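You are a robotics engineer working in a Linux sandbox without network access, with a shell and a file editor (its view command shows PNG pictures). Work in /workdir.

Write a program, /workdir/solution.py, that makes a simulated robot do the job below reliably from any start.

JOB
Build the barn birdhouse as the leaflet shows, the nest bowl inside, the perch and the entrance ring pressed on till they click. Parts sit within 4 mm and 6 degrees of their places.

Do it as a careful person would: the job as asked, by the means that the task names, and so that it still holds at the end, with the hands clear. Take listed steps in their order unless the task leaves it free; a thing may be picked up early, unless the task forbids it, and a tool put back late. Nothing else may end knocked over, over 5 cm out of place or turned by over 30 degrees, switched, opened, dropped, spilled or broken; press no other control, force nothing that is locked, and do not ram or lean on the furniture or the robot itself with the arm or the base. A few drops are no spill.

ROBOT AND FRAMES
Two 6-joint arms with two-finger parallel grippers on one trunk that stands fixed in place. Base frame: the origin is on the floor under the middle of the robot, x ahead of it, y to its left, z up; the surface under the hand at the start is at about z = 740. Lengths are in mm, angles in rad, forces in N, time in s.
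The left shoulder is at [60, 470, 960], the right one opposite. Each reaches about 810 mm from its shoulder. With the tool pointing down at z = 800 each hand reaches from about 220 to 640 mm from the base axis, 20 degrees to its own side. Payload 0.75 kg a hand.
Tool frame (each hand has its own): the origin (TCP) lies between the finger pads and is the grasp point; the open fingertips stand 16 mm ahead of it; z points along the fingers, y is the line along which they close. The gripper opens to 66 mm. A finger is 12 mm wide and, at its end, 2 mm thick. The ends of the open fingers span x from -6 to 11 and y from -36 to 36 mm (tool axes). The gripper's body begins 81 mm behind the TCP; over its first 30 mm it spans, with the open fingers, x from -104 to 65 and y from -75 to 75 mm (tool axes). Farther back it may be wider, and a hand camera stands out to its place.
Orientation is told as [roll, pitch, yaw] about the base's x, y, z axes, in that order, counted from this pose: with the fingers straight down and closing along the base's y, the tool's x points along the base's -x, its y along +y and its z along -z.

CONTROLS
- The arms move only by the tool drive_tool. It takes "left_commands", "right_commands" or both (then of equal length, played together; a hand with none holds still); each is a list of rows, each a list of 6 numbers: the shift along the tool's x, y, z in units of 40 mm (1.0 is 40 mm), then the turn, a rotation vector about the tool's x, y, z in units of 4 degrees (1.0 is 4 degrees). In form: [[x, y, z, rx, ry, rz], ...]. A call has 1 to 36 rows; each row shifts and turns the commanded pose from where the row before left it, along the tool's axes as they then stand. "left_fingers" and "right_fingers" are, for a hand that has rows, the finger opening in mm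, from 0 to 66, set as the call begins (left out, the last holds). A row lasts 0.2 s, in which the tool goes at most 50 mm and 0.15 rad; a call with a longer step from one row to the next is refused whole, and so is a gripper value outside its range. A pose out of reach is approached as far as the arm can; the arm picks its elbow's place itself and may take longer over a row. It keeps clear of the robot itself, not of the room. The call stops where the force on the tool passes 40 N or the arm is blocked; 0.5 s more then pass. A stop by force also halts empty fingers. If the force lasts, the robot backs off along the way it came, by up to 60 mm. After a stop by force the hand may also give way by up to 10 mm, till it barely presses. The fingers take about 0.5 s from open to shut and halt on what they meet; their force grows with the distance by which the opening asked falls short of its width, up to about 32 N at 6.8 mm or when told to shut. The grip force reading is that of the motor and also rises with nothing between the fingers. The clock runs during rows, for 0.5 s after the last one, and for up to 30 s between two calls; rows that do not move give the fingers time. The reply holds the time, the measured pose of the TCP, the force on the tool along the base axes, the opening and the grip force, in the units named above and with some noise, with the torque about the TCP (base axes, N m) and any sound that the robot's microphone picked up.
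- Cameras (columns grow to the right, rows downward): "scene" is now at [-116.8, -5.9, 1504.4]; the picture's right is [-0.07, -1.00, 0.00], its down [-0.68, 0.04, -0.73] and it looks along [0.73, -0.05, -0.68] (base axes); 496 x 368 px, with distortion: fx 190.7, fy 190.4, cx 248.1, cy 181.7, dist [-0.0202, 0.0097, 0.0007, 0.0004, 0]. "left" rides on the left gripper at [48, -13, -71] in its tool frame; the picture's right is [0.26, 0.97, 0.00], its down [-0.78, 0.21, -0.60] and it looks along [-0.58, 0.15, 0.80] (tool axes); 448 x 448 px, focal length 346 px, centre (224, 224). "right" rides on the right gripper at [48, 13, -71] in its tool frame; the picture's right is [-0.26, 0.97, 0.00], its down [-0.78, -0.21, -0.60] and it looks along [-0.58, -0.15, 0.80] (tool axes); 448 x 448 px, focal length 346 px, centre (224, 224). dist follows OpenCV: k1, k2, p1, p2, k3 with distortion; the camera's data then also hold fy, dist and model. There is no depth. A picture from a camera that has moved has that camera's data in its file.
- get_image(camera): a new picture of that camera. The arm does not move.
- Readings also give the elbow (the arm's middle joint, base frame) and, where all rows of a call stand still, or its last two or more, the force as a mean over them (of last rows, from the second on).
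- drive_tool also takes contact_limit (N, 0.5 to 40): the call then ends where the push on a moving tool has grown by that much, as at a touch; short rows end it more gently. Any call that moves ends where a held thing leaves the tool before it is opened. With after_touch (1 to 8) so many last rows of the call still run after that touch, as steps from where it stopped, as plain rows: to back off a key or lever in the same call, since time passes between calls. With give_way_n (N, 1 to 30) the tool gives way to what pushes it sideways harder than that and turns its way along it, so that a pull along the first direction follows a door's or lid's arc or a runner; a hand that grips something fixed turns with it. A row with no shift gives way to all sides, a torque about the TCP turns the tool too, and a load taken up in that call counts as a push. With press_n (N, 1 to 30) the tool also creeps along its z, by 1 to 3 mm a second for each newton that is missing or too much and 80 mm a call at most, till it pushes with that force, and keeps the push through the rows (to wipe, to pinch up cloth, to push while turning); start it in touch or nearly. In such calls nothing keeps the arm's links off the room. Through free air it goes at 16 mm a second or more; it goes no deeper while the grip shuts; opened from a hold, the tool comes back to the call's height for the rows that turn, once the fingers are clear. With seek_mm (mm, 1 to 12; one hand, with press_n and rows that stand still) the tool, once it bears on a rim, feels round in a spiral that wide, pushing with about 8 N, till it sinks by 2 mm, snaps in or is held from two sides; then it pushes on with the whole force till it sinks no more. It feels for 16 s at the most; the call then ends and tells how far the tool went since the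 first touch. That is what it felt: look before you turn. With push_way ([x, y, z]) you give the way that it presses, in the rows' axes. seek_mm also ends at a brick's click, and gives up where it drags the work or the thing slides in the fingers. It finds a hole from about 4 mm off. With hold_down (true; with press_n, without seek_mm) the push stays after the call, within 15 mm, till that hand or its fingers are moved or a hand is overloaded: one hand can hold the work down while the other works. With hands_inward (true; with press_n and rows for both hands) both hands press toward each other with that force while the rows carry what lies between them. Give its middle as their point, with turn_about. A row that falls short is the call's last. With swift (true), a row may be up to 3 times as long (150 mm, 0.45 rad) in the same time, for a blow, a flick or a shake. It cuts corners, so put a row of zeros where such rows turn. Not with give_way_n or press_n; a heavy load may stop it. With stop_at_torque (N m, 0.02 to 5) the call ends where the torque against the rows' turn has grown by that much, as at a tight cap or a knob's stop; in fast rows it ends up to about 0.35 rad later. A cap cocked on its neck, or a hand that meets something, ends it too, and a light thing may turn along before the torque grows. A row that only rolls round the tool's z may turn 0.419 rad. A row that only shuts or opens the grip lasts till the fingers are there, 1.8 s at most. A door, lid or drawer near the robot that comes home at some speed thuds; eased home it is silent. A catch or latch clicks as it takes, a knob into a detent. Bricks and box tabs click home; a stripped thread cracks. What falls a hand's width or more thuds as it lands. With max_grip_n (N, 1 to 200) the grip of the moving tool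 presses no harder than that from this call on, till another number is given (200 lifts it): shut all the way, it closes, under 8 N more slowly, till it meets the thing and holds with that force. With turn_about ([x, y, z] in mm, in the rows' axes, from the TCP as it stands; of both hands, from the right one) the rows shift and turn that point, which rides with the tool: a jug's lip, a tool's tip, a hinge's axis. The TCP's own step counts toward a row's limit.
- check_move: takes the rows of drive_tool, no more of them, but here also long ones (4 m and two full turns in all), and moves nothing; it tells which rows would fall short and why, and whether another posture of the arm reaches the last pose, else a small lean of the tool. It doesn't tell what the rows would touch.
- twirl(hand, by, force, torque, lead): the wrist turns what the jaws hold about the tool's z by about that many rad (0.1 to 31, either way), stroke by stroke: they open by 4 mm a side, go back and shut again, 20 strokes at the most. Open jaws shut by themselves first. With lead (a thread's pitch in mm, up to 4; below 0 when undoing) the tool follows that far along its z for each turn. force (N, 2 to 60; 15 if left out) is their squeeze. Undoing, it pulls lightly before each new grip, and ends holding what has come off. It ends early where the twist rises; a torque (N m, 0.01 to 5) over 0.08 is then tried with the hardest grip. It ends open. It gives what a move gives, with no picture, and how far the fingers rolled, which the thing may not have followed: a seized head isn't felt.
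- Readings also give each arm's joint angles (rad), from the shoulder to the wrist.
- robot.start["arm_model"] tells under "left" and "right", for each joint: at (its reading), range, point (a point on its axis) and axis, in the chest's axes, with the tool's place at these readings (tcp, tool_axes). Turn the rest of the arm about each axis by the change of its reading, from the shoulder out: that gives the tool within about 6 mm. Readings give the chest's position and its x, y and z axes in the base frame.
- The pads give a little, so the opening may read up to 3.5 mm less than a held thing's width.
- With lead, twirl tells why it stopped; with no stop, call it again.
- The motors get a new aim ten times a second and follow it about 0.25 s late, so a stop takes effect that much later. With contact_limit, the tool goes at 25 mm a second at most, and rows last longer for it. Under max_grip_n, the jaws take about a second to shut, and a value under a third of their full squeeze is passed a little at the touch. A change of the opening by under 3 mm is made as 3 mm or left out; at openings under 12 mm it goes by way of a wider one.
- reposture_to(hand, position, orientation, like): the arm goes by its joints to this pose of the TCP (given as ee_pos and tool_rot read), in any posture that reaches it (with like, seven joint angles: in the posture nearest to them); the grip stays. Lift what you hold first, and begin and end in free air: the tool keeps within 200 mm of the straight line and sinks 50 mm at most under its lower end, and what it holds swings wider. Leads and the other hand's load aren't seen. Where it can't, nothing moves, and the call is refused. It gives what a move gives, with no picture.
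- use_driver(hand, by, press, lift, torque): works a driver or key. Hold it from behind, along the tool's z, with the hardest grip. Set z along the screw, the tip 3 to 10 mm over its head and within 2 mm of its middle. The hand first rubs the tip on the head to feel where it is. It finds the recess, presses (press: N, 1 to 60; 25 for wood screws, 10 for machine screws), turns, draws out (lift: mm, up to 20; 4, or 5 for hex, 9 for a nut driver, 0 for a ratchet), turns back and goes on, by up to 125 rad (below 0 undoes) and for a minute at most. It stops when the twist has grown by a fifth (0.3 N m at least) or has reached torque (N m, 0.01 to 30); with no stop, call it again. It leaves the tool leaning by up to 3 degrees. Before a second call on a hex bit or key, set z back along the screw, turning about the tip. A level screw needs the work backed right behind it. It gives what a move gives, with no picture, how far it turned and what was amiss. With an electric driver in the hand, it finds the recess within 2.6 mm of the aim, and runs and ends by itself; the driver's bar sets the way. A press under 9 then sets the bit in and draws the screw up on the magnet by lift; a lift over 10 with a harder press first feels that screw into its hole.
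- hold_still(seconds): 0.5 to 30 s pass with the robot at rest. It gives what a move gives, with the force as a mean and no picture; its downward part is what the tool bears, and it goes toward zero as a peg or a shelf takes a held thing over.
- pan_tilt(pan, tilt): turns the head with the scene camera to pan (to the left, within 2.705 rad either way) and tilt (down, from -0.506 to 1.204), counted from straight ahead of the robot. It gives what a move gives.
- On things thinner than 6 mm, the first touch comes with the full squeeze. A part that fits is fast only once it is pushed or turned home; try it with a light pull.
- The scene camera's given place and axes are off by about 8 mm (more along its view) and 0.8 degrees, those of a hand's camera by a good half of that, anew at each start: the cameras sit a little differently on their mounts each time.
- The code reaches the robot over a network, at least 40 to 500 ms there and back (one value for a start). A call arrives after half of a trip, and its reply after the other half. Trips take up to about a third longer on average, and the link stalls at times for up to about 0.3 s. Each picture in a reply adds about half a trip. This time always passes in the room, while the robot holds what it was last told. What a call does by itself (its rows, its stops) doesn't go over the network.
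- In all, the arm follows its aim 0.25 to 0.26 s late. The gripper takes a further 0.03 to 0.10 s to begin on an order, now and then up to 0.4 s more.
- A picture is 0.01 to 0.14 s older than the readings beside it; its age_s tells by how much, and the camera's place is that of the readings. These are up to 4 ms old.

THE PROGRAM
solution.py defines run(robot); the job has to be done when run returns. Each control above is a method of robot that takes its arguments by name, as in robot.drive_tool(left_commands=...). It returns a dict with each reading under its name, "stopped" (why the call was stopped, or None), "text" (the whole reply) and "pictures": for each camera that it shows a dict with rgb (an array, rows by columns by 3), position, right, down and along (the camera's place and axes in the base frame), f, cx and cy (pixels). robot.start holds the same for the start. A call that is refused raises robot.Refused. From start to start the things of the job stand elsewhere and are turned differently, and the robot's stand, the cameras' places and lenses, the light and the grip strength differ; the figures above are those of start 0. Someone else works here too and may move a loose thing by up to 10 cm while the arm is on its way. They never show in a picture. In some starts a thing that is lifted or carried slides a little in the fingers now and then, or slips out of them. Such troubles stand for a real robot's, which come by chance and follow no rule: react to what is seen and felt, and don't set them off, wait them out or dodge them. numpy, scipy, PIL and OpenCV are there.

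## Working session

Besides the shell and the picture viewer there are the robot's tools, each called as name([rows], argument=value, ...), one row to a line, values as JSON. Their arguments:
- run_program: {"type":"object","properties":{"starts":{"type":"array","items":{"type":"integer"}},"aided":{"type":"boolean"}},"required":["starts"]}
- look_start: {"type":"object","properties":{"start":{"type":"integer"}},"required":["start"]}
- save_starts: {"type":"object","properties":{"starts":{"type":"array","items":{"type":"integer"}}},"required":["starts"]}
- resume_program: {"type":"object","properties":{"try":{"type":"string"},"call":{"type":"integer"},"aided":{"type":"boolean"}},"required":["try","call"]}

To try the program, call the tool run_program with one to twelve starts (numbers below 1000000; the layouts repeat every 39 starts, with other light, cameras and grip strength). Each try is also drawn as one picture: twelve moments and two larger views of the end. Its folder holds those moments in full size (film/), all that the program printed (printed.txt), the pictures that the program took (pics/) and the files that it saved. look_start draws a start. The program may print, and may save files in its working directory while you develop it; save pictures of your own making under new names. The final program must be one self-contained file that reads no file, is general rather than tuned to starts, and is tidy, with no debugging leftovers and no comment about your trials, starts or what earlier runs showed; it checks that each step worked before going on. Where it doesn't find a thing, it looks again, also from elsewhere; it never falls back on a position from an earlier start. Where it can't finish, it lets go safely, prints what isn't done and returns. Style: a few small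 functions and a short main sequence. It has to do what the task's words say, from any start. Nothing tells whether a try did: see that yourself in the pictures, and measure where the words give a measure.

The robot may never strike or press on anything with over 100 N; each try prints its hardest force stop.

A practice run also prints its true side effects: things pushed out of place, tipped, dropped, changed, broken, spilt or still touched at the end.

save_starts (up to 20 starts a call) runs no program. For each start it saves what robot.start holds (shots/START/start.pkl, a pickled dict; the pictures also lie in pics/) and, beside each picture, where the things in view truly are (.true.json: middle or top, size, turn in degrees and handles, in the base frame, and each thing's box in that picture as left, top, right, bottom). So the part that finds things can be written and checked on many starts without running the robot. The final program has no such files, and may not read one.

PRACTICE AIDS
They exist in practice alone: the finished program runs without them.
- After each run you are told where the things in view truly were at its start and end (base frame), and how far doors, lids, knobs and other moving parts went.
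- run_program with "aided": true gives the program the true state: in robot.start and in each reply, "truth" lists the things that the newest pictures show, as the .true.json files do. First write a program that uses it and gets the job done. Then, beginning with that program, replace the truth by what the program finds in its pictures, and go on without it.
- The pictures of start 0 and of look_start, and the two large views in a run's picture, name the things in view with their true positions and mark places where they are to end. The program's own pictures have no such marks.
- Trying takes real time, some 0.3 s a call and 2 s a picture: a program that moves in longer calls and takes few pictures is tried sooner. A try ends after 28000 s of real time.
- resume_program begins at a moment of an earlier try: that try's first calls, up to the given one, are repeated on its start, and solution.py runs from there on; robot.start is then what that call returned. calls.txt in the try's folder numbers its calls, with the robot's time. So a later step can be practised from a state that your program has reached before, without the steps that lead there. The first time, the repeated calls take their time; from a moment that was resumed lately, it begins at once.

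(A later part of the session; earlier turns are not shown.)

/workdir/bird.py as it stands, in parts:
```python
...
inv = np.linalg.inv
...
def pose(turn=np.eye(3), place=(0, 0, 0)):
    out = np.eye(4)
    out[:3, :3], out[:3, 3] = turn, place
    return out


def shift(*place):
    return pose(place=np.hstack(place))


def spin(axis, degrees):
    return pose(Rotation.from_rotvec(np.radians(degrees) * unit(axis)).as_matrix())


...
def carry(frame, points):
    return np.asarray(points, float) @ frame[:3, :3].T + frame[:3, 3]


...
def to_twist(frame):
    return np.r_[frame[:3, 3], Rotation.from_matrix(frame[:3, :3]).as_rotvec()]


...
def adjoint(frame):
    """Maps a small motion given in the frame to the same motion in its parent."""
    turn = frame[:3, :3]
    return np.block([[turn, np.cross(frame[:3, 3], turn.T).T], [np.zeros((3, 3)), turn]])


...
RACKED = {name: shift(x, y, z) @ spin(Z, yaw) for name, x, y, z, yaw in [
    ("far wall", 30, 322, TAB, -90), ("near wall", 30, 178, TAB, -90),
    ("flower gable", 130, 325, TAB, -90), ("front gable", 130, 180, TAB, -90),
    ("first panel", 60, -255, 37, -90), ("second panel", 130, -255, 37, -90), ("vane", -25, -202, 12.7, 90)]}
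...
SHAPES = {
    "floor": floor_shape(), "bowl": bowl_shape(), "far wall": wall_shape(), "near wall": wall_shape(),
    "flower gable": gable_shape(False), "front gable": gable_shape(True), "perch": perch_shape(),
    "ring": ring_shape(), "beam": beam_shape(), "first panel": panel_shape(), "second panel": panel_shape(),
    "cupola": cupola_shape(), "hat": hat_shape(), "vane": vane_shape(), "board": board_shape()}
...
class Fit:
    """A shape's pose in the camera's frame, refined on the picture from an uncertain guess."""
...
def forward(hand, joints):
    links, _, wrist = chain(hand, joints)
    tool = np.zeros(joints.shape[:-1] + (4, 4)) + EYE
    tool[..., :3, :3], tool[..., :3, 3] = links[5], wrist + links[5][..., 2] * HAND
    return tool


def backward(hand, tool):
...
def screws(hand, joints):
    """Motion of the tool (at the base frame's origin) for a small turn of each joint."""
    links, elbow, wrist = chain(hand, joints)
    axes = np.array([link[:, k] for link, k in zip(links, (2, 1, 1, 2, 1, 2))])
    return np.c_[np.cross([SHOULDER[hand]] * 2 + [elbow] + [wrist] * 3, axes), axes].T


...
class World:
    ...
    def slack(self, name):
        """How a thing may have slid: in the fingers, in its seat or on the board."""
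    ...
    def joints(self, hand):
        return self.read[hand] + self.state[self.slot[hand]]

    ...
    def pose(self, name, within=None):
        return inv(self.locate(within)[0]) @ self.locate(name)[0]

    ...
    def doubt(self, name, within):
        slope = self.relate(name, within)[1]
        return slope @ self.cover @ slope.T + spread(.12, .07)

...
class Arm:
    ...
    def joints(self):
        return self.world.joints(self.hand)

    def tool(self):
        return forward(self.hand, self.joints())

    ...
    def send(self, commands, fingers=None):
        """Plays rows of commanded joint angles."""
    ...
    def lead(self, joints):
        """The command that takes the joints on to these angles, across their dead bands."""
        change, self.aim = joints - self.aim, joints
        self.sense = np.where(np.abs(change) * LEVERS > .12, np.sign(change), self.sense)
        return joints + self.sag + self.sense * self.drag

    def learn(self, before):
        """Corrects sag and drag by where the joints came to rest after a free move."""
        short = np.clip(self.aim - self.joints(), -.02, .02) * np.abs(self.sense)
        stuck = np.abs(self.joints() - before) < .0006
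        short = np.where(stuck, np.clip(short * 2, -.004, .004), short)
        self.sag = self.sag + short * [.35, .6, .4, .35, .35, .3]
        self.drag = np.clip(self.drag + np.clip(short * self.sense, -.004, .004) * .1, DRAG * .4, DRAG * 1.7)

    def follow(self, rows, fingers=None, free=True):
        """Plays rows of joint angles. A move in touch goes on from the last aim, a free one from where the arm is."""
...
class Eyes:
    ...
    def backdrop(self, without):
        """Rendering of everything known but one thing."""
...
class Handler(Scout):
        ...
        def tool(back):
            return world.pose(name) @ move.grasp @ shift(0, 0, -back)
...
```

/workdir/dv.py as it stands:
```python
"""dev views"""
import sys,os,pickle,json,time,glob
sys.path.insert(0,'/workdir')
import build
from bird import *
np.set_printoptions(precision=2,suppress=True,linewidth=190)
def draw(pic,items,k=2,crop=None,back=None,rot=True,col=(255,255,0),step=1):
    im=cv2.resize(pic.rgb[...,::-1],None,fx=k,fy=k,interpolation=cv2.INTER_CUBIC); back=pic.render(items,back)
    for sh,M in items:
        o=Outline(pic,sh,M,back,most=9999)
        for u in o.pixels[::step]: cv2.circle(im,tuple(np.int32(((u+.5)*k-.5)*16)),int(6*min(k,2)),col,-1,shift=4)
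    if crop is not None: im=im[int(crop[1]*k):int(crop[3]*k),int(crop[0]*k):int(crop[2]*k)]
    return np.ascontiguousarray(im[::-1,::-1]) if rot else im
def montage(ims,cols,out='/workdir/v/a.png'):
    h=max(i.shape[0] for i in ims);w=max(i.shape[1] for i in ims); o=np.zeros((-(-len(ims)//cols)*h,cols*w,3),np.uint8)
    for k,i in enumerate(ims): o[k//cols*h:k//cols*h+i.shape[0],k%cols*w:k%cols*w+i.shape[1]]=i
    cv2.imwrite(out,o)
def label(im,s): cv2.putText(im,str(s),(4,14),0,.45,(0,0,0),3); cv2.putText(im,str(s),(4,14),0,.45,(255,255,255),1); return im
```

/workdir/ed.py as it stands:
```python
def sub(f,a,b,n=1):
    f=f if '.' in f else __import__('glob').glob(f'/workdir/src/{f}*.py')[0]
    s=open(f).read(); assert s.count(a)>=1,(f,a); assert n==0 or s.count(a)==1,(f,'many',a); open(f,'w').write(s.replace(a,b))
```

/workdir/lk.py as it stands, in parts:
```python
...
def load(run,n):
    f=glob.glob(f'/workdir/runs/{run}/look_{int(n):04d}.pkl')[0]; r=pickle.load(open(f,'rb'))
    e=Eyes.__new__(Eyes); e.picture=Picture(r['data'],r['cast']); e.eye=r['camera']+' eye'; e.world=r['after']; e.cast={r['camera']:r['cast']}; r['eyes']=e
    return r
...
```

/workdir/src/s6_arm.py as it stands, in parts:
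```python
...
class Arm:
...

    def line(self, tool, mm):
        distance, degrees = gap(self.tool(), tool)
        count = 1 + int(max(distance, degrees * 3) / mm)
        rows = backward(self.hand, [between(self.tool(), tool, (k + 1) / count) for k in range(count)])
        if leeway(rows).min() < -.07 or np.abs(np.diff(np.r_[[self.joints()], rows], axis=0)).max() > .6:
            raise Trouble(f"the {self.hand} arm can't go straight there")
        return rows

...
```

```bash
cd /workdir; cat src/s3*.py; cat lg.sh build.py ed.py; ls runs
```

```text
# ---------------------------------------------------------------- pictures

# Mean and spread of a paint's log brightness, log(red / green) and log(blue / green) on a face that looks up.
PAINTS = {
    "any": ((4.7, .17, -.25), (.8, .4, .4)),
    "board": ((4.85, .21, -.28), (.27, .045, .05)),
    "table": ((5.15, .15, -.26), (.25, .045, .06)),
    "wood": ((5.12, .19, -.33), (.32, .06, .08)),
    "white": ((5.36, .05, -.1), (.32, .05, .06)),
    "red": ((4.75, 1.05, -.33), (.35, .28, .16)),
    "green": ((4.65, -.49, -.74), (.33, .16, .18)),
    "teal": ((4.75, -.7, .02), (.33, .28, .11)),
    "deep": ((4.05, -.95, .06), (.4, .5, .15)),
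    "yellow": ((4.92, .31, -1.08), (.33, .14, .3)),
    "ochre": ((4.2, .35, -.9), (.45, .2, .4)),
    "brown": ((4.48, .32, -.4), (.3, .09, .12)),
    "lining": ((4.3, .21, -.19), (.33, .07, .09)),
    "navy": ((4.38, .02, .05), (.33, .08, .12)),
    "shade": ((4.42, -.05, -.41), (.4, .3, .14)),
    "black": ((4.15, .05, -.07), (.38, .06, .08)),
}
PAINT = {name: i for i, name in enumerate(PAINTS)}
MEAN, SPREAD = np.array(list(PAINTS.values()), np.float32).transpose(1, 0, 2)
PLAIN = np.array([PAINT[paint] for paint in "any board table white green teal yellow navy lining".split()]
                 + [PAINT[paint] + .5 for paint in "wood red teal yellow brown black".split()])
SIDELONG = np.float32([-.6, .08, -.09])


def expected(paint):
    """A paint's colour. The paint number's fraction grows as its face turns away from the light."""
    whole = np.asarray(paint).astype(int)
    return MEAN[whole] + SIDELONG * np.float32(2 * (paint - whole))[..., None]


def likeness(tint, paint):
    return np.exp(-.25 * (((tint - expected(paint)) / SPREAD[np.asarray(paint).astype(int)]) ** 2).sum(-1))


class Picture:
    """A camera's picture with its lens and the colour features."""

    def __init__(self, data, cast):
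        self.rgb = data["rgb"]
        self.size = np.array(self.rgb.shape[1::-1])
        self.focal, self.centre = data["f"], np.array([data["cx"], data["cy"]]) - .5
        axes = np.c_[data["right"], data["down"], data["along"]]
        self.told = pose(Rotation.from_matrix(axes).as_matrix(), data["position"])
        self.light = ((self.rgb / 255) ** 2.2).astype(np.float32)
        red, green, blue = cv2.split(cv2.GaussianBlur(self.rgb.astype(np.float32), (0, 0), .7) + 8)
        self.tint = np.log(np.dstack([(red + green + blue) / 3, red / green, blue / green])) - np.float32(cast)

    def classes(self):
        """The likeliest paint of each pixel."""
        odds = [likeness(self.tint, paint) ** 2 / SPREAD[int(paint)].prod() for paint in PLAIN]
        return PLAIN.astype(int)[np.argmax(odds, 0)]

    def project(self, points):
        return points[..., :2] / np.maximum(points[..., 2:], 3) * self.focal + self.centre

    def rays(self, pixels):
        flat = (np.asarray(pixels, float) - self.centre) / self.focal
        return np.concatenate([flat, np.ones_like(flat[..., :1])], -1)

    def inside(self, pixels, margin):
        return ((pixels > margin) & (pixels < self.size - 1 - margin)).all(-1)

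    def render(self, items, onto=None):
        """Nearness (1 / depth) and paint of each pixel for shapes posed in the camera's frame."""
        near, paints = np.zeros((2, *self.size[::-1]), np.float32) if onto is None else np.array(onto)
        for shape, frame in items:
            for loops, paint in shape.faces:
                loops = [carry(frame, loop) for loop in loops]
                depths, pixels = loops[0][:, 2], [self.project(loop) for loop in loops]
                low = np.maximum(np.floor(pixels[0].min(0)), 0).astype(int)
                high = np.minimum(np.ceil(pixels[0].max(0)) + 1, self.size).astype(int)
                if depths.max() < 5 or (high <= low).any():
                    continue
                moment = loops[0].T @ np.roll(loops[0], -1, 0)
                normal = (moment - moment.T)[[1, 2, 0], [2, 0, 1]]
                normal /= normal @ loops[0][0] + 1e-9
                dim = np.clip(1.001 + unit(normal) @ self.told[2, :3], 0, 1.3) / 2
                mask = np.zeros((high - low)[::-1], np.uint8)
                cv2.fillPoly(mask, [np.int32((loop - low) * 16) for loop in pixels], 1, shift=4)
                u, v = [(np.arange(low[k], high[k]) - self.centre[k]) * normal[k] / self.focal for k in (0, 1)]
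                value = np.clip(u + v[:, None] + normal[2], 1 / depths.max(), 1 / max(depths.min(), 5))
                window = np.s_[low[1]:high[1], low[0]:high[0]]
                front = (mask > 0) & (value > near[window])
                near[window][front], paints[window][front] = value[front], PAINT[paint] + dim
        return near, paints


def sample(image, pixels, way=cv2.INTER_LINEAR):
    pixels = pixels.astype(np.float32)
    return cv2.remap(image, pixels[..., 0], pixels[..., 1], way, borderMode=cv2.BORDER_REPLICATE)


class Outline:
    """The visible edges of a posed shape, and how well the picture bears them out nearby."""

    def __init__(self, picture, shape, frame, backdrop, most=360):
        near, paints = picture.render([(shape, frame)], backdrop)
        self.shown, self.paints = near > backdrop[0], paints
        points, along, facing = shape.edges.transpose(1, 0, 2)
        seen = carry(frame, points)
        pixels = picture.project(seen)
        tangent = picture.project(carry(frame, points + along * .1)) - pixels
        farthest = sample(cv2.erode(near, np.ones((3, 3))), pixels[None], cv2.INTER_NEAREST)[0]
        keep = (seen[:, 2] > 20) & picture.inside(pixels, 4) & (farthest * (seen[:, 2] - .7) < 1)
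        keep &= np.abs((facing @ frame[:3, :3].T * unit(seen)).sum(1)) < .12
        keep &= norm(tangent, axis=1) * seen[:, 2] > .025 * picture.focal
        keep = np.flatnonzero(keep)
        keep = keep[::1 + len(keep) // most]
        self.picture, self.count = picture, len(keep)
        self.points, self.pixels, self.depth = points[keep], pixels[keep], seen[keep, 2]
        self.normal = unit(tangent[keep])[:, ::-1] * [-1, 1]
        if self.count:
            sides = self.pixels[:, None] + self.normal[:, None] * np.array([[-2.2], [2.2]])
            self.sides = sample(paints, sides, cv2.INTER_NEAREST)
            self.unlike = np.abs(self.sides[:, 0] - self.sides[:, 1]) > .2
        across = (np.c_[self.normal, -(self.normal * picture.rays(self.pixels)[:, :2]).sum(1)]
                  * picture.focal / self.depth[:, None]) @ frame[:3, :3]
        self.slope = np.c_[across, np.cross(self.points, across)]

    def scan(self, reach):
        """Scores half-pixel steps across every edge sample."""
        self.steps = np.arange(-reach - 2.5, reach + 2.51, .5)
        line = self.pixels[:, None] + self.normal[:, None] * self.steps[:, None]
        aside = self.normal[:, None, ::-1] * [1, -1]
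        light = sum(sample(self.picture.light, line + k * aside, cv2.INTER_CUBIC) for k in (-1, 0, 1)) / 3
        tint = sample(self.picture.tint, line)
        self.steps = self.steps[5:-5]
        self.rise = norm(light[:, 6:-4] - light[:, 4:-6], axis=2)
        contrast = self.rise / (norm(light[:, 5:-5], axis=2) + .03)
        left, right = self.sides[:, :1], self.sides[:, 1:]
        before, after = tint[:, :-10], tint[:, 10:]
        fits = (likeness(before, left) + .1) * (likeness(after, right) + .1)
        swapped = likeness(before, right) * likeness(after, left)
        self.score = np.tanh(contrast / .12) ** 2 * fits ** .5 * fits / (fits + swapped * self.unlike[:, None])
        peak = np.zeros_like(self.rise, bool)
        peak[:, 1:-1] = (self.rise[:, 1:-1] >= self.rise[:, 2:]) & (self.rise[:, 1:-1] > self.rise[:, :-2])
        self.score *= peak

    def support(self, offsets, blur):
        """Mean score of each row of pixel offsets, forgiving errors of about blur pixels."""
        soft = self.score.copy()
        for k in range(1, min(int(5 * blur), len(self.steps) - 1) + 1):
            fade = np.exp(-.5 * (k / 2 / blur) ** 2)
            soft[:, k:] = np.maximum(soft[:, k:], self.score[:, :-k] * fade)
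            soft[:, :-k] = np.maximum(soft[:, :-k], self.score[:, k:] * fade)
        index = np.clip(np.rint((offsets - self.steps[0]) * 2).astype(int), 0, len(self.steps) - 1)
        return soft[np.arange(self.count), index].mean(-1)

    def nearest(self, offsets, blur):
        """Offset and score of the best edge near the expected offset of every sample."""
        rows = np.arange(self.count)
        weighed = self.score * np.exp(-.5 * ((self.steps - offsets[:, None]) / blur) ** 2)
        best = np.clip(weighed.argmax(1), 1, len(self.steps) - 2)
        a, b, c = [self.rise[rows, best + k] for k in (-1, 0, 1)]
        fine = np.clip(.25 * (a - c) / np.minimum(a - 2 * b + c, -1e-9), -.25, .25)
        return self.steps[best] + fine, self.score[rows, best]


def search(outline, mean, cover, rng):
    """The likeliest small motion of the shape, by sampling ever more narrowly."""
    centre, width, penalty = mean, cover * 1.3, inv(cover) * .6 / min(outline.count, 120)
    for _ in range(6):
        draws = rng.multivariate_normal(centre, width, 700, method="eigh")
        blur = np.sqrt(np.mean(((outline.slope @ width) * outline.slope).sum(1)))
        value = outline.support(draws @ outline.slope.T, np.clip(blur * .35, .7, 4))
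        value -= (((draws - mean) @ penalty) * (draws - mean)).sum(1) * .25
        best = draws[np.argsort(-value)[:25]]
        centre, width = best[:12].mean(0), np.cov(best.T) * .9 + width * .08
        if blur < 1.5:
            break
    return centre


def polish(outline, twist, mean, cover):
    """Least squares on the nearest edges. Gives the motion and the picture's share of the equations."""
    error = np.hypot(.35, .17 * outline.picture.focal / outline.depth)
    for blur in (2, 1.5, 1, 1):
        found, score = outline.nearest(outline.slope @ twist, blur)
        miss = (found - outline.slope @ twist) / (error * blur * 1.2)
        weight = np.minimum(score * 2, 1) / (1 + miss ** 2) ** 2
        scaled = outline.slope.T * weight / error ** 2 / max(1, weight.sum() / 40)
        matrix, vector = scaled @ outline.slope, scaled @ found
        twist = np.linalg.solve(matrix + inv(cover), vector + inv(cover) @ mean)
    contrast = norm(np.diff(expected(outline.sides), axis=1)[:, 0] / [.7, .4, .4], axis=1)
    telling = np.clip(contrast ** 2, .15, 1)
    return twist, matrix, vector, (score * np.exp(-.25 * miss ** 2)) @ telling / telling.sum()


class Fit:
    """A shape's pose in the camera's frame, refined on the picture from an uncertain guess."""

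    def __init__(self, picture, shape, guess, cover, backdrop, seed=0):
        self.frame, self.quality, self.count, self.surprise, self.fill = guess, 0, 0, 0, 0
        rng, width = np.random.default_rng(seed), cover
        for turn in range(3):
            outline = Outline(picture, shape, self.frame, backdrop)
            self.count = outline.count
            if outline.count < 8:
                self.quality = 0
                return
            doubt = np.sqrt(((outline.slope @ width) * outline.slope).sum(1))
            outline.scan(int(np.clip(np.percentile(doubt, 90) * 3 + 3, 4, 40)))
            mean = to_twist(inv(self.frame) @ guess)
            twist = search(outline, np.zeros(6), width, rng) if doubt.mean() > .8 else np.zeros(6)
            twist, self.matrix, vector, self.quality = polish(outline, twist, mean, cover)
            self.vector = vector - self.matrix @ twist
            self.frame = self.frame @ to_pose(twist)
            moved = np.abs(outline.slope @ twist).mean()
            width = inv(inv(cover) + self.matrix / (1 + moved ** 2 * 4))
            if moved < .7:
                break
        self.fill = likeness(picture.tint[outline.shown], outline.paints[outline.shown]).sum() / (outline.shown.sum() + 1)
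        offset = to_twist(inv(guess) @ self.frame)
        self.surprise = np.sqrt(offset @ inv(cover) @ offset)
#!/bin/bash
# lg.sh run from to : log without rack measurements
awk -v a=${2:-0} -v b=${3:-99999} '{ if (match($0,/^\[[0-9]+/)) n=substr($0,2,RLENGTH-1)+0; if (n>=a && n<=b) print }' /workdir/runs/$1/log.txt | cut -c1-${W:-200} | grep -v "${X:-zzzz}" | sed -e 's/  */ /g'
import glob
src=''.join(open(f).read().rstrip('\n')+'\n\n' for f in sorted(glob.glob('/workdir/src/s*.py'))).rstrip('\n')+'\n'
open('/workdir/bird.py','w').write(src)
def sub(f,a,b,n=1):
    f=f if '.' in f else __import__('glob').glob(f'/workdir/src/{f}*.py')[0]
    s=open(f).read(); assert s.count(a)>=1,(f,a); assert n==0 or s.count(a)==1,(f,'many',a); open(f,'w').write(s.replace(a,b))
002_start1
004_start0
005_start0
006_start0
007_start1
008_start33
009_start1
009_start33
010_start0
010_start21
010_start3
010_start5
011_start10
011_start2
012_start10
012_start2
013_start2
014_start2
015_start2
016_start2
017_start2
018_start2
019_start0
019_start16
019_start2
019_start33
020_start0
020_start16
020_start2
020_start33
021_start0
022_start0
023_start0
024_start0
025_start0
025_start33
026_start0
026_start33
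```

```bash
cd /workdir; cat solution.py; cat pushes.py; python pushes.py 020_start0 020_start16 020_start2 020_start33 | tail -70
```

```text
import sys; sys.path.insert(0,'/workdir')
from devrun import *
def run(robot):
    r=begin(robot); b=Builder(r); K=np.array([1,1,1,1e3,1e3,1e3]); U=ROW_UNITS
    for a in b.arms.values(): a.follow(rows_between(a.joints(),PARK[a.hand],38))
    first=abs(robot.start['left_ee_pos'][0]-342.7)<1
    h='left' if first else 'right'; a=b.arms[h]
    T=shift(400,17,960)@spin(Z,-90)@pose(DOWN)@spin(Y,40) if first else shift(354,0,980)@spin(Z,60)@pose(DOWN)@spin(Y,15)
    if T[1,2]*(1 if first else -1)>0: T=shift(T[:3,3])@pose(T[:3,:3])@spin(Y,-80 if first else -30)
    q=backward(h,T); print(q,T[:3,2]); a.follow(rows_between(a.joints(),q,30))
    s=np.sign(backward(h,shift(0,0,-5)@T)-q)*(np.abs(backward(h,shift(0,0,-5)@T)-q)>.002); print((backward(h,shift(0,0,-5)@T)-q)*1000)
    drag=np.array([2.5,16.5,6.4,2.4,4.3,2.7])/1000
    def cmd(z,sign): return forward(h,backward(h,shift(0,0,z)@T)+a.sag+sign*s*drag)
    def play(targets):
        rows=[]
        for t,turn in targets:
            row=np.rint(to_twist(inv(a.command)@t)/U*400)/400*np.repeat([1,turn],3); rows.append(row); a.command=a.command@to_pose(row*U)
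        a.note(r.drive_tool(**{h+'_commands':np.array(rows+[np.zeros(6)]).tolist()}))
        t=a.tool(); return np.r_[t[:3,3]-T[:3,3],to_twist(t@inv(T))[3:]*1000]
    up=[(cmd(8,-1),1)]*2; top=[(cmd(8,1),1)]
    V={'A turn 1mm':up+top+[(cmd(z,1),1) for z in range(7,-1,-1)],
       'B pure 1mm':up+top+[(cmd(z,1),0) for z in range(7,-1,-1)],
       'C all pure':[(shift(0,0,26)@cmd(0,1),0)]*3+[(shift(0,0,z)@cmd(0,1),0) for z in (12,7,6,5,4,3,2,1,0)],
       'D pure .5':up+top+[(cmd(z/2,1),0) for z in (12,9,7,6,5,4,3,2,1,0)],
       'E pure 8':up+top+[(cmd(0,1),0)],
       'F turn 8':up+top+[(cmd(0,1),1)]}
    f=open('out.txt','w')
    for k,v in V.items():
        o=[];p=[]
        for i in range(13):
            o.append(play(v))
            if k[0] in 'BC': p.append(play([(shift(0,0,-1)@a.command,0),(shift(0,0,-2)@a.command,0)]))
        print(k,np.mean(o[1:],0),np.std(o[1:],0),file=f,flush=True)
        if p: print('   on',np.mean(p[1:],0),np.std(p[1:],0),'step sd',np.std(np.array(p)-o,0),file=f,flush=True)
"""pushes.py run... : hover -> slide -> sight triples"""
import sys,re
for run in sys.argv[1:]:
    L=[l for l in open(f'runs/{run}/log.txt') if re.search(r'\] (hover|slide|sight|gripped|TROUBLE)',l)]
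    name=''; out=[]
    def v(l): return [float(x) for x in re.search(r'\[([-\d. ]+)\] -?\d',l).group(1).split()]
    for i,l in enumerate(L):
        if 'gripped' in l:
            if out: print(run[4:],name,' '.join(out))
            name=re.search(r'gripped ([a-z ]+)',l).group(1); out=[]
        if 'slide' in l and i+1<len(L) and 'sight' in L[i+1]:
            s=v(L[i+1]); sunk=L[i+1].split()[-1]
            if 'hover' in L[i-1]: h=v(L[i-1]); out.append(f'| H({h[0]:.1f},{h[1]:.1f})>({s[0]:.1f},{s[1]:.1f}){sunk}')
            else: out.append(f'{sunk}')
    if out: print(run[4:],name,' '.join(out)[:200])
start0 bowl  | H(2.1,2.1)>(3.4,3.2)-1.9 2.8 12.3 12.4 12.5
start0 far wall  | H(-0.2,-0.5)>(1.6,-0.8)0.1 2.6 11.4
start0 near wall  | H(0.3,0.1)>(2.4,-0.6)-0.8 -0.4 -0.9 | H(-0.7,0.0)>(-0.1,0.8)4.6 12.1
start0 flower gable  | H(0.2,-0.2)>(0.9,0.2)1.5 2.0 13.5
start0 front gable  | H(-0.2,0.1)>(-0.3,0.1)3.2 11.9
start0 perch  | H(0.2,0.0)>(0.1,1.8)2.7 7.0
start0 ring  | H(-0.7,2.0)>(0.6,0.1)3.6
start0 beam  | H(0.3,1.6)>(1.1,-0.1)-0.6 1.3 2.6 10.3
start0 first panel  | H(-0.6,-0.1)>(-1.5,0.3)-0.2 -0.3 -0.3 | H(0.3,-0.1)>(-0.1,0.7)-0.8 -1.8 -1.4 | H(0.2,-0.4)>(-0.1,0.1)-1.5 -1.8 -1.7 | H(-0.7,-0.4)>(0.5,-0.8)-1.6 -1.9 -1.9 | H(0.0,-0.1)>(0.7,-0.6)-0.8 -1.4 -1.8 | H
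start16 bowl  | H(1.0,0.2)>(-0.1,0.8)3.0 12.4
start16 far wall  | H(-0.1,0.0)>(0.2,0.1)1.0 4.8 12.8
start16 near wall  | H(0.3,0.0)>(-1.0,0.3)4.3 12.6
start16 flower gable  | H(-0.4,-0.0)>(0.9,0.1)0.4 3.9 12.3
start2 bowl  | H(-0.1,-0.3)>(-0.0,-0.5)2.7 12.7
start2 far wall  | H(0.1,-0.0)>(-0.6,-0.7)-0.4 0.8 0.7 | H(-0.1,0.3)>(1.1,-2.0)-2.2 -1.2 -0.4 | H(-0.2,0.2)>(0.1,-0.1)0.3 0.2 -0.4 | H(1.8,-1.4)>(-0.1,-0.5)0.3 3.4 11.6
start2 near wall  | H(0.4,-0.6)>(-0.3,2.2)3.6 12.2
start2 flower gable  | H(-1.1,-0.2)>(-1.4,0.6)1.8 13.0
start33 bowl  | H(0.4,-0.3)>(-0.3,-0.7)3.7 12.5
start33 far wall  | H(0.8,0.6)>(2.2,-1.3)-0.7 1.5 8.9 11.3
start33 near wall  | H(-0.3,-0.3)>(0.6,0.3)3.1 12.1
start33 flower gable  | H(0.1,-0.3)>(1.1,-0.1)0.9 5.4 12.7
start33 front gable  | H(-0.4,-0.8)>(0.6,0.4)4.4 12.2
start33 perch  | H(0.3,0.1)>(0.7,-1.5)-0.5 -0.5 5.6
start33 ring  | H(0.5,2.4)>(0.6,0.4)3.6
start33 beam  | H(-0.2,-0.1)>(0.1,-1.4)-0.2 3.2 10.5
start33 first panel  | H(0.2,-0.0)>(-0.7,0.2)-0.8 2.3 9.2 9.3 9.0 8.7
start33 second panel  | H(-0.3,-0.1)>(11.5,4.2)-1.6 -2.1 -2.9 | H(0.2,0.1)>(2.4,0.4)-1.2 -1.8 2.3 10.1
start33 cupola  | H(0.2,0.2)>(0.3,0.0)3.3 10.0
start33 hat  | H(0.0,-0.1)>(0.1,-0.5)1.6 5.8
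start33 vane  | H(0.7,-1.0)>(-0.1,0.4)4.7 8.9 11.8
```

```bash
cd /workdir; cp -r src src_c5; python - <<'E'
from ed import sub
sub('s6','DRAG = np.array([2.6, 17.6, 7.4, 2, 2, 2.5]) / 1000','DRAG = np.array([2.5, 16.8, 6.6, 2.3, 3.6, 2.6]) / 1000')
sub('s6','''        change, self.aim = joints - self.aim, joints
        self.sense = np.where(np.abs(change) * LEVERS > .12, np.sign(change), self.sense)
        return''','''        moving = np.abs(joints - self.aim) * LEVERS > .2
        self.sense, self.aim = np.where(moving, [np.sign(joints - self.aim), joints], [self.sense, self.aim])
        return''')
sub('s6','''    def learn(self, before):
        """Corrects sag and drag by where the joints came to rest after a free move."""
        short = np.clip(self.aim - self.joints(), -.02, .02) * np.abs(self.sense)
        stuck = np.abs(self.joints() - before) < .0006
        short = np.where(stuck, np.clip(short * 2, -.004, .004), short)
        self.sag''','''    def learn(self, goal):
        """Corrects sag and drag by where the joints came to rest after a free move."""
        short = np.clip(goal - self.joints(), -.02, .02)
        self.sag''')
sub('s6','''        before = self.joints()
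        self.aim = before if free else self.aim
        commands = [self.lead(joints) for joints in rows]
        self.send(commands + commands[-1:], fingers)
        if free:
            self.learn(before)

    def settle(self, tool, point=(0, 0, 0), within=.8, axis=Z):
        """Corrects the pose till the point (in the tool's frame) is in place, most exactly across the axis."""
        total = np.zeros(3)
        for _ in range(8):
            now = self.tool()
            miss, turn = carry(tool, point) - carry(now, point), gap(now, tool)[1]
            total += miss
            log('      settle', miss, round(turn, 2))
            if norm(miss - .6 * (miss @ axis) * axis) < within and turn < within + .2 or norm(total) > 2 * norm(miss) + 6:
                return
            self.sense = np.zeros(6)
            self.follow(backward(self.hand, [tool]))
''','''        if free:
            self.aim, self.sense = self.joints(), np.zeros(6)
        commands = [self.lead(joints) for joints in rows]
        self.send(commands + commands[-1:], fingers)
        if free:
            self.learn(rows[-1])

    def supple(self, tools, tip, weights, give=.007):
        """Joint rows for tool poses, with the sticky shoulder at rest where the other joints can make up for it."""
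        rows = backward(self.hand, tools)
        slope = weights[:, None] * (adjoint(inv(tools[-1] @ tip)) @ screws(self.hand, rows[-1]))
        way = np.insert(-np.linalg.lstsq(np.delete(slope, 1, 1), slope[:, 1], rcond=None)[0], 1, 1)
        give = min(give, .3 / norm(slope @ way), .025 / np.abs(way).max())
        return rows + np.outer(np.clip(self.joints()[1] - rows[:, 1], -give, give), way)

    def settle(self, tool, within, tip=GRIPPING, weights=WEIGHTS):
        """Runs up to a pose along the tip's axis, again and again till the tip (in the tool's frame) is in place."""
        tools = np.array([tool @ tip @ shift(0, 0, back) @ inv(tip) for back in (4, 4, 2, 0)])
        for attempt in range(7):
            miss = to_twist(inv(tool @ tip) @ self.tool() @ tip)
            rows = self.supple(tools, tip, weights)
            log('      settle', miss * [1, 1, 1, 57, 57, 57], round(1000 * (self.joints() - backward(self.hand, tool))[1], 1))
            if norm(miss * weights) < within * (1 + attempt / 8) or attempt and norm(miss[:3]) > 7:
                return
            self.follow(rows if abs(rows[-1, 1] - self.joints()[1]) < .0003 else backward(self.hand, tools[-1:]))
''')
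sub('s6','OPEN = 66\n','OPEN = 66\nGRIPPING, WEIGHTS = shift(PAD) @ spin(X, 180), np.array([1, 1, .3, 18, 18, 18])\n')
E
grep -n "settle(" src/*.py
```

```text
src/s6_arm.py:135:    def settle(self, tool, within, tip=GRIPPING, weights=WEIGHTS):
src/sa_build.py:27:        arm.settle(tool(back), PAD, 1)
src/sa_build.py:60:        arm.settle(tool(7), PAD, 2)
src/sa_build.py:89:        arm.settle(tool(0), PAD, 1.5)
src/sa_build.py:130:        arm.settle(tool(0), PAD, 1)
src/sa_build.py:191:        self.arm.settle(self.tool(motion), self.hold[:3, 3], within, self.mouth()[:3, 2])
```

```bash
cd /workdir; python - <<'E'
from ed import sub
s=open('src/s6_arm.py').read()
a=s.index('    def supple('); b=s.index('    def line(')
s=s[:a]+'''    def supple(self, tools, tip, weights):
        """Joint rows for tool poses with the sticky shoulder at rest; the other joints keep the tip on its way."""
        rows = backward(self.hand, tools)
        slope = weights[:, None] * (adjoint(inv(tools[-1] @ tip)) @ screws(self.hand, rows[-1]))
        way = np.insert(-np.linalg.lstsq(np.delete(slope, 1, 1), slope[:, 1], rcond=None)[0], 1, 1)
        give = .04 / np.abs(way).max()
        return rows + np.outer(np.clip(self.joints()[1] - rows[:, 1], -give, give), way)

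    def settle(self, tool, within, tip=GRIPPING, weights=WEIGHTS):
        """Runs up to a pose along the tip's axis, again and again till the tip (in the tool's frame) is in place."""
        def miss(joints):
            return to_twist(inv(tool @ tip) @ forward(self.hand, joints) @ tip)
        tools = np.array([tool @ tip @ shift(0, 0, back) @ inv(tip) for back in (4, 4, 2, 0)])
        for limit in within * np.linspace(1, 1.8, 7):
            rows = self.supple(tools, tip, weights)
            resting = norm(miss(rows[-1]) * weights) < limit * .6 and abs(rows[-1, 1] - self.joints()[1]) < .0003
            self.follow(rows if resting else backward(self.hand, tools[-1:]))
            log('      settle', int(resting), miss(self.joints()) * [1, 1, 1, 57, 57, 57], round(1000 * (self.joints() - backward(self.hand, tool))[1], 1))
            if norm(miss(self.joints()) * weights) < limit * (resting or within > .7) or norm(miss(self.joints())[:3]) > 7:
                return

'''+s[b:]
open('src/s6_arm.py','w').write(s)
sub('sa','arm.settle(tool(back), PAD, 1)','arm.settle(tool(back), 1)')
sub('sa','arm.settle(tool(7), PAD, 2)','arm.settle(tool(7), 2)')
sub('sa','arm.settle(tool(0), PAD, 1.5)','arm.settle(tool(0), 1.5)')
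sub('sa','arm.settle(tool(0), PAD, 1)','arm.settle(tool(0), 1)')
E
X='\] \+[lrs] ' ./lg.sh 020_start16 226 300 | cut -c1-170 | head -40;  ./lg.sh 020_start16 226 300 | grep gable | head; ls runs/020_start16/look_* | tail -5
```

```text
[227 480s] sight [ 0.07 0.55 -12.9 -0.31 0.17 -0.21] 12.8
[227 480s] off flower gable 1.0 0.4
[227 480s] == checkpoint flower gable
[227 480s] plan front gable left 8.7 z [ 0.64 -0. -0.77]
[231 501s] TROUBLE the front gable is not where it was
[231 501s] Traceback (most recent call last):
 File "/workdir/bird.py", line 1808, in mount
 if self.advance(name):
 ~~~~~~~~~~~~^^^^^^
 File "/workdir/bird.py", line 1778, in advance
 self.fetch(name)
 ~~~~~~~~~~^^^^^^
 File "/workdir/bird.py", line 1737, in fetch
 self.pick(name, move)
 ~~~~~~~~~^^^^^^^^^^^^
 File "/workdir/bird.py", line 1446, in pick
 raise Lost(f"the {name} is not where it was")
bird.Lost: the front gable is not where it was

During handling of the above exception, another exception occurred:

Traceback (most recent call last):
 File "solution.py", line 8, in run
 b.mount(name); checkpoint(b,name)
 ~~~~~~~^^^^^^
 File "/workdir/bird.py", line 1817, in mount
 self.refind(self.busy)
 ~~~~~~~~~~~^^^^^^^^^^^
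 File "/workdir/bird.py", line 1798, in refind
 raise Trouble(f"the {name} is lost")
bird.Trouble: the front gable is lost

[226 480s] r flower gable: ok q0.60 f0.66 n159 s0.4 d0.6/0.3
[227 480s] l flower gable: ok q0.48 f0.40 n213 s2.6 d0.4/0.5
[227 480s] off flower gable 1.0 0.4
[227 480s] == checkpoint flower gable
[227 480s] plan front gable left 8.7 z [ 0.64 -0. -0.77]
[231 501s] l front gable: NO q0.08 f0.13 n269 s2.0 d0.2/1.4
[231 501s] TROUBLE the front gable is not where it was
bird.Lost: the front gable is not where it was
bird.Trouble: the front gable is lost
runs/020_start16/look_0222.pkl
runs/020_start16/look_0223.pkl
runs/020_start16/look_0226.pkl
runs/020_start16/look_0227.pkl
runs/020_start16/look_0231.pkl
```

```bash
cd /workdir; python lk.py 020_start16 231! 231 c=2; cat lk.py; ls runs/020_start16 | grep -v look_ ; cat runs/020_start16/printed.txt | tail
```

```text
"""lk.py run n[@name or @x0,y0,x1,y1] ... : overlays"""
from dv import *
def load(run,n):
    f=glob.glob(f'/workdir/runs/{run}/look_{int(n):04d}.pkl')[0]; r=pickle.load(open(f,'rb'))
    e=Eyes.__new__(Eyes); e.picture=Picture(r['data'],r['cast']); e.eye=r['camera']+' eye'; e.world=r['after']; e.cast={r['camera']:r['cast']}; r['eyes']=e
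    return r
def show(r,k=1,name=None,crop=None,plain=False,which='after',size=440):
    e=r['eyes']; e.world=w=r[which]; pic=e.picture
    if name:
        M=[f[1] for f in r['fits'] if f[0]==name]; M=M[-1] if M else w.pose(name,e.eye)
        u=pic.project(carry(M,HULLS[name])).clip(0,448); c=(u.min(0)+u.max(0))/2; h=min(224,max((u.max(0)-u.min(0)).max()/2+10,20)); c=c.clip(h,448-h); crop=(*(c-h),*(c+h))
    if crop is not None: k=size/max(crop[2]-crop[0],crop[3]-crop[1])
    im=cv2.resize(pic.rgb[...,::-1],None,fx=k,fy=k,interpolation=cv2.INTER_CUBIC)
    fits={f[0]:f for f in r['fits']}
    for n in [] if plain else w.known():
        if n=='board': continue
        M=fits[n][1] if n in fits else w.pose(n,e.eye); col=(255,255,0) if n in fits and fits[n][2] else (255,0,255) if n in fits else (255,128,0)
        for u in Outline(pic,SHAPES[n],M,e.backdrop(n),most=9999).pixels: cv2.circle(im,tuple(np.int32(((u+.5)*k-.5)*16)),int(5*min(k,2.5)),col,-1,shift=4)
    if crop is not None: im=im[int(crop[1]*k):int(crop[3]*k),int(crop[0]*k):int(crop[2]*k)]
    return label(np.ascontiguousarray(im if r['camera']=='scene' else im[::-1,::-1]),f"{r['n']} {r['camera']}")
if __name__=='__main__':
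    run=sys.argv[1]; ims=[]; cols=3
    for a in sys.argv[2:]:
        if '_start' in a: run=a; continue
        if a.startswith('c='): cols=int(a[2:]); continue
        plain=a.endswith('!'); a=a.rstrip('!'); n,_,c=a.partition('@'); r=load(run,n)
        ims.append(show(r,plain=plain,name=c.replace('_',' ') if c and ',' not in c else None,crop=[float(v) for v in c.split(',')] if ',' in c else None))
    montage(ims,min(cols,len(ims)))
calls.txt
ck_0055.pkl
ck_0073.pkl
ck_0128.pkl
ck_0158.pkl
ck_0192.pkl
ck_0227.pkl
film
film.png
log.txt
moves.txt
pics
printed.txt
solution.py
bowl: the fingers missed the bowl
bowl: the fingers missed the bowl
front gable: the front gable is not where it was
FAILED Trouble('the front gable is lost')
```

View /workdir/v/a.png

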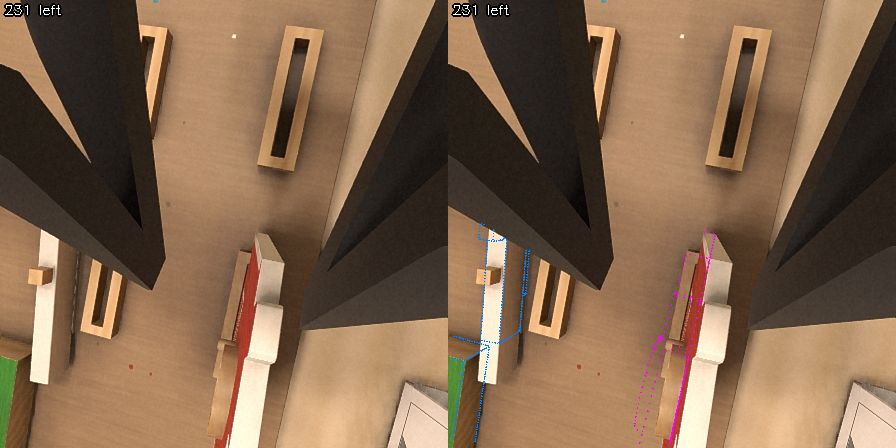

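```bash
cd /workdir; python build.py; cat > t9.py <<'E'
from lk import *
r=load('020_start16',231); e=r['eyes']; e.world=w=r['before']; name='front gable'
print(to_twist(inv(RACKED[name])@w.pose(name,'board'))*[1,1,1,57,57,57], np.sqrt(np.diag(w.doubt(name,e.eye)))*[1,1,1,57,57,57])
bd=e.backdrop(name); p0=w.pose(name,e.eye)
for sc in (0,2.5,4,6):
  for seed in range(3):
    f=Fit(e.picture,SHAPES[name],p0,w.doubt(name,e.eye)+w.slack(name)*sc**2,bd,seed)
    print(sc,round(f.quality,2),round(f.fill,2),f.count,round(f.surprise,1),to_twist(inv(p0)@f.frame)*[1,1,1,57,57,57])
for a in (-6,-4,-2,2,4,6):
    f=Fit(e.picture,SHAPES[name],p0@spin(X,a),w.doubt(name,e.eye)+w.slack(name)*1.5**2,bd,seed)
    print('a',a,round(f.quality,2),round(f.fill,2),f.count,round(f.surprise,1),to_twist(inv(p0)@f.frame)*[1,1,1,57,57,57])
E
python t9.py; grep -n "front gable" runs/020_start16/log.txt | head -20
```

```text
[-0.3  -0.42 -0.15  0.   -0.04 -0.06] [0.19 0.25 0.26 0.17 0.11 0.16]
0 0.04 0.13 265 1.3 [-0.03  0.28 -0.07  0.03  0.03  0.11]
0 0.04 0.13 265 1.3 [-0.03  0.28 -0.07  0.03  0.03  0.11]
0 0.04 0.13 265 1.3 [-0.03  0.28 -0.07  0.03  0.03  0.11]
2.5 0.11 0.14 152 2.9 [ 0.03  0.24  0.28 -2.32 -0.75  1.94]
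2.5 0.09 0.16 166 2.7 [ 0.01  1.47 -0.14 -1.73 -0.65  1.31]
2.5 0.11 0.14 279 3.6 [-0.04  1.55  0.24 -1.79 -0.71  2.2 ]
4 0.11 0.14 255 2.5 [-0.05  1.5   0.9  -1.82 -0.97  2.27]
4 0.11 0.14 246 2.4 [-0.06  1.55  0.73 -1.79 -1.07  2.21]
4 0.35 0.41 169 1.4 [-0.04  0.42 -0.09 -5.38  0.14 -0.12]
6 0.11 0.14 231 2.1 [-0.16  1.67  2.36 -1.75 -1.    2.2 ]
6 0.5 0.61 275 1.0 [-0.06  0.56 -0.32 -5.43  0.19  0.05]
6 0.11 0.14 244 1.8 [-0.13  1.52  1.54 -1.82 -1.04  2.26]
a -6 0.57 0.63 260 1.0 [-0.06  0.45 -0.18 -5.49  0.17 -0.05]
a -4 0.57 0.63 260 1.4 [-0.08  0.45 -0.13 -5.49  0.16 -0.06]
a -2 0.57 0.63 260 2.6 [-0.06  0.49 -0.18 -5.48  0.16 -0.02]
a 2 0.34 0.42 169 5.1 [-0.06  0.56 -0.06 -5.36  0.12  0.09]
a 4 0.57 0.63 261 6.4 [-0.05  0.57 -0.18 -5.43  0.16 -0.01]
a 6 0.03 0.08 287 1.4 [-0.11 -0.27 -0.05  4.19  0.33 -0.1 ]
10:[15 53s]     l front gable: ok q0.67 f0.80 n328 s1.3 d1.1/0.8
47:[48 177s]     l front gable: ok q0.60 f0.73 n289 s2.5 d0.7/0.8
307:[227 480s] plan front gable left 8.7 z [ 0.64 -0.   -0.77]
308:[231 501s]     l front gable: NO q0.08 f0.13 n269 s2.0 d0.2/1.4
309:[231 501s] TROUBLE the front gable is not where it was
322:bird.Lost: the front gable is not where it was
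335:bird.Trouble: the front gable is lost
```

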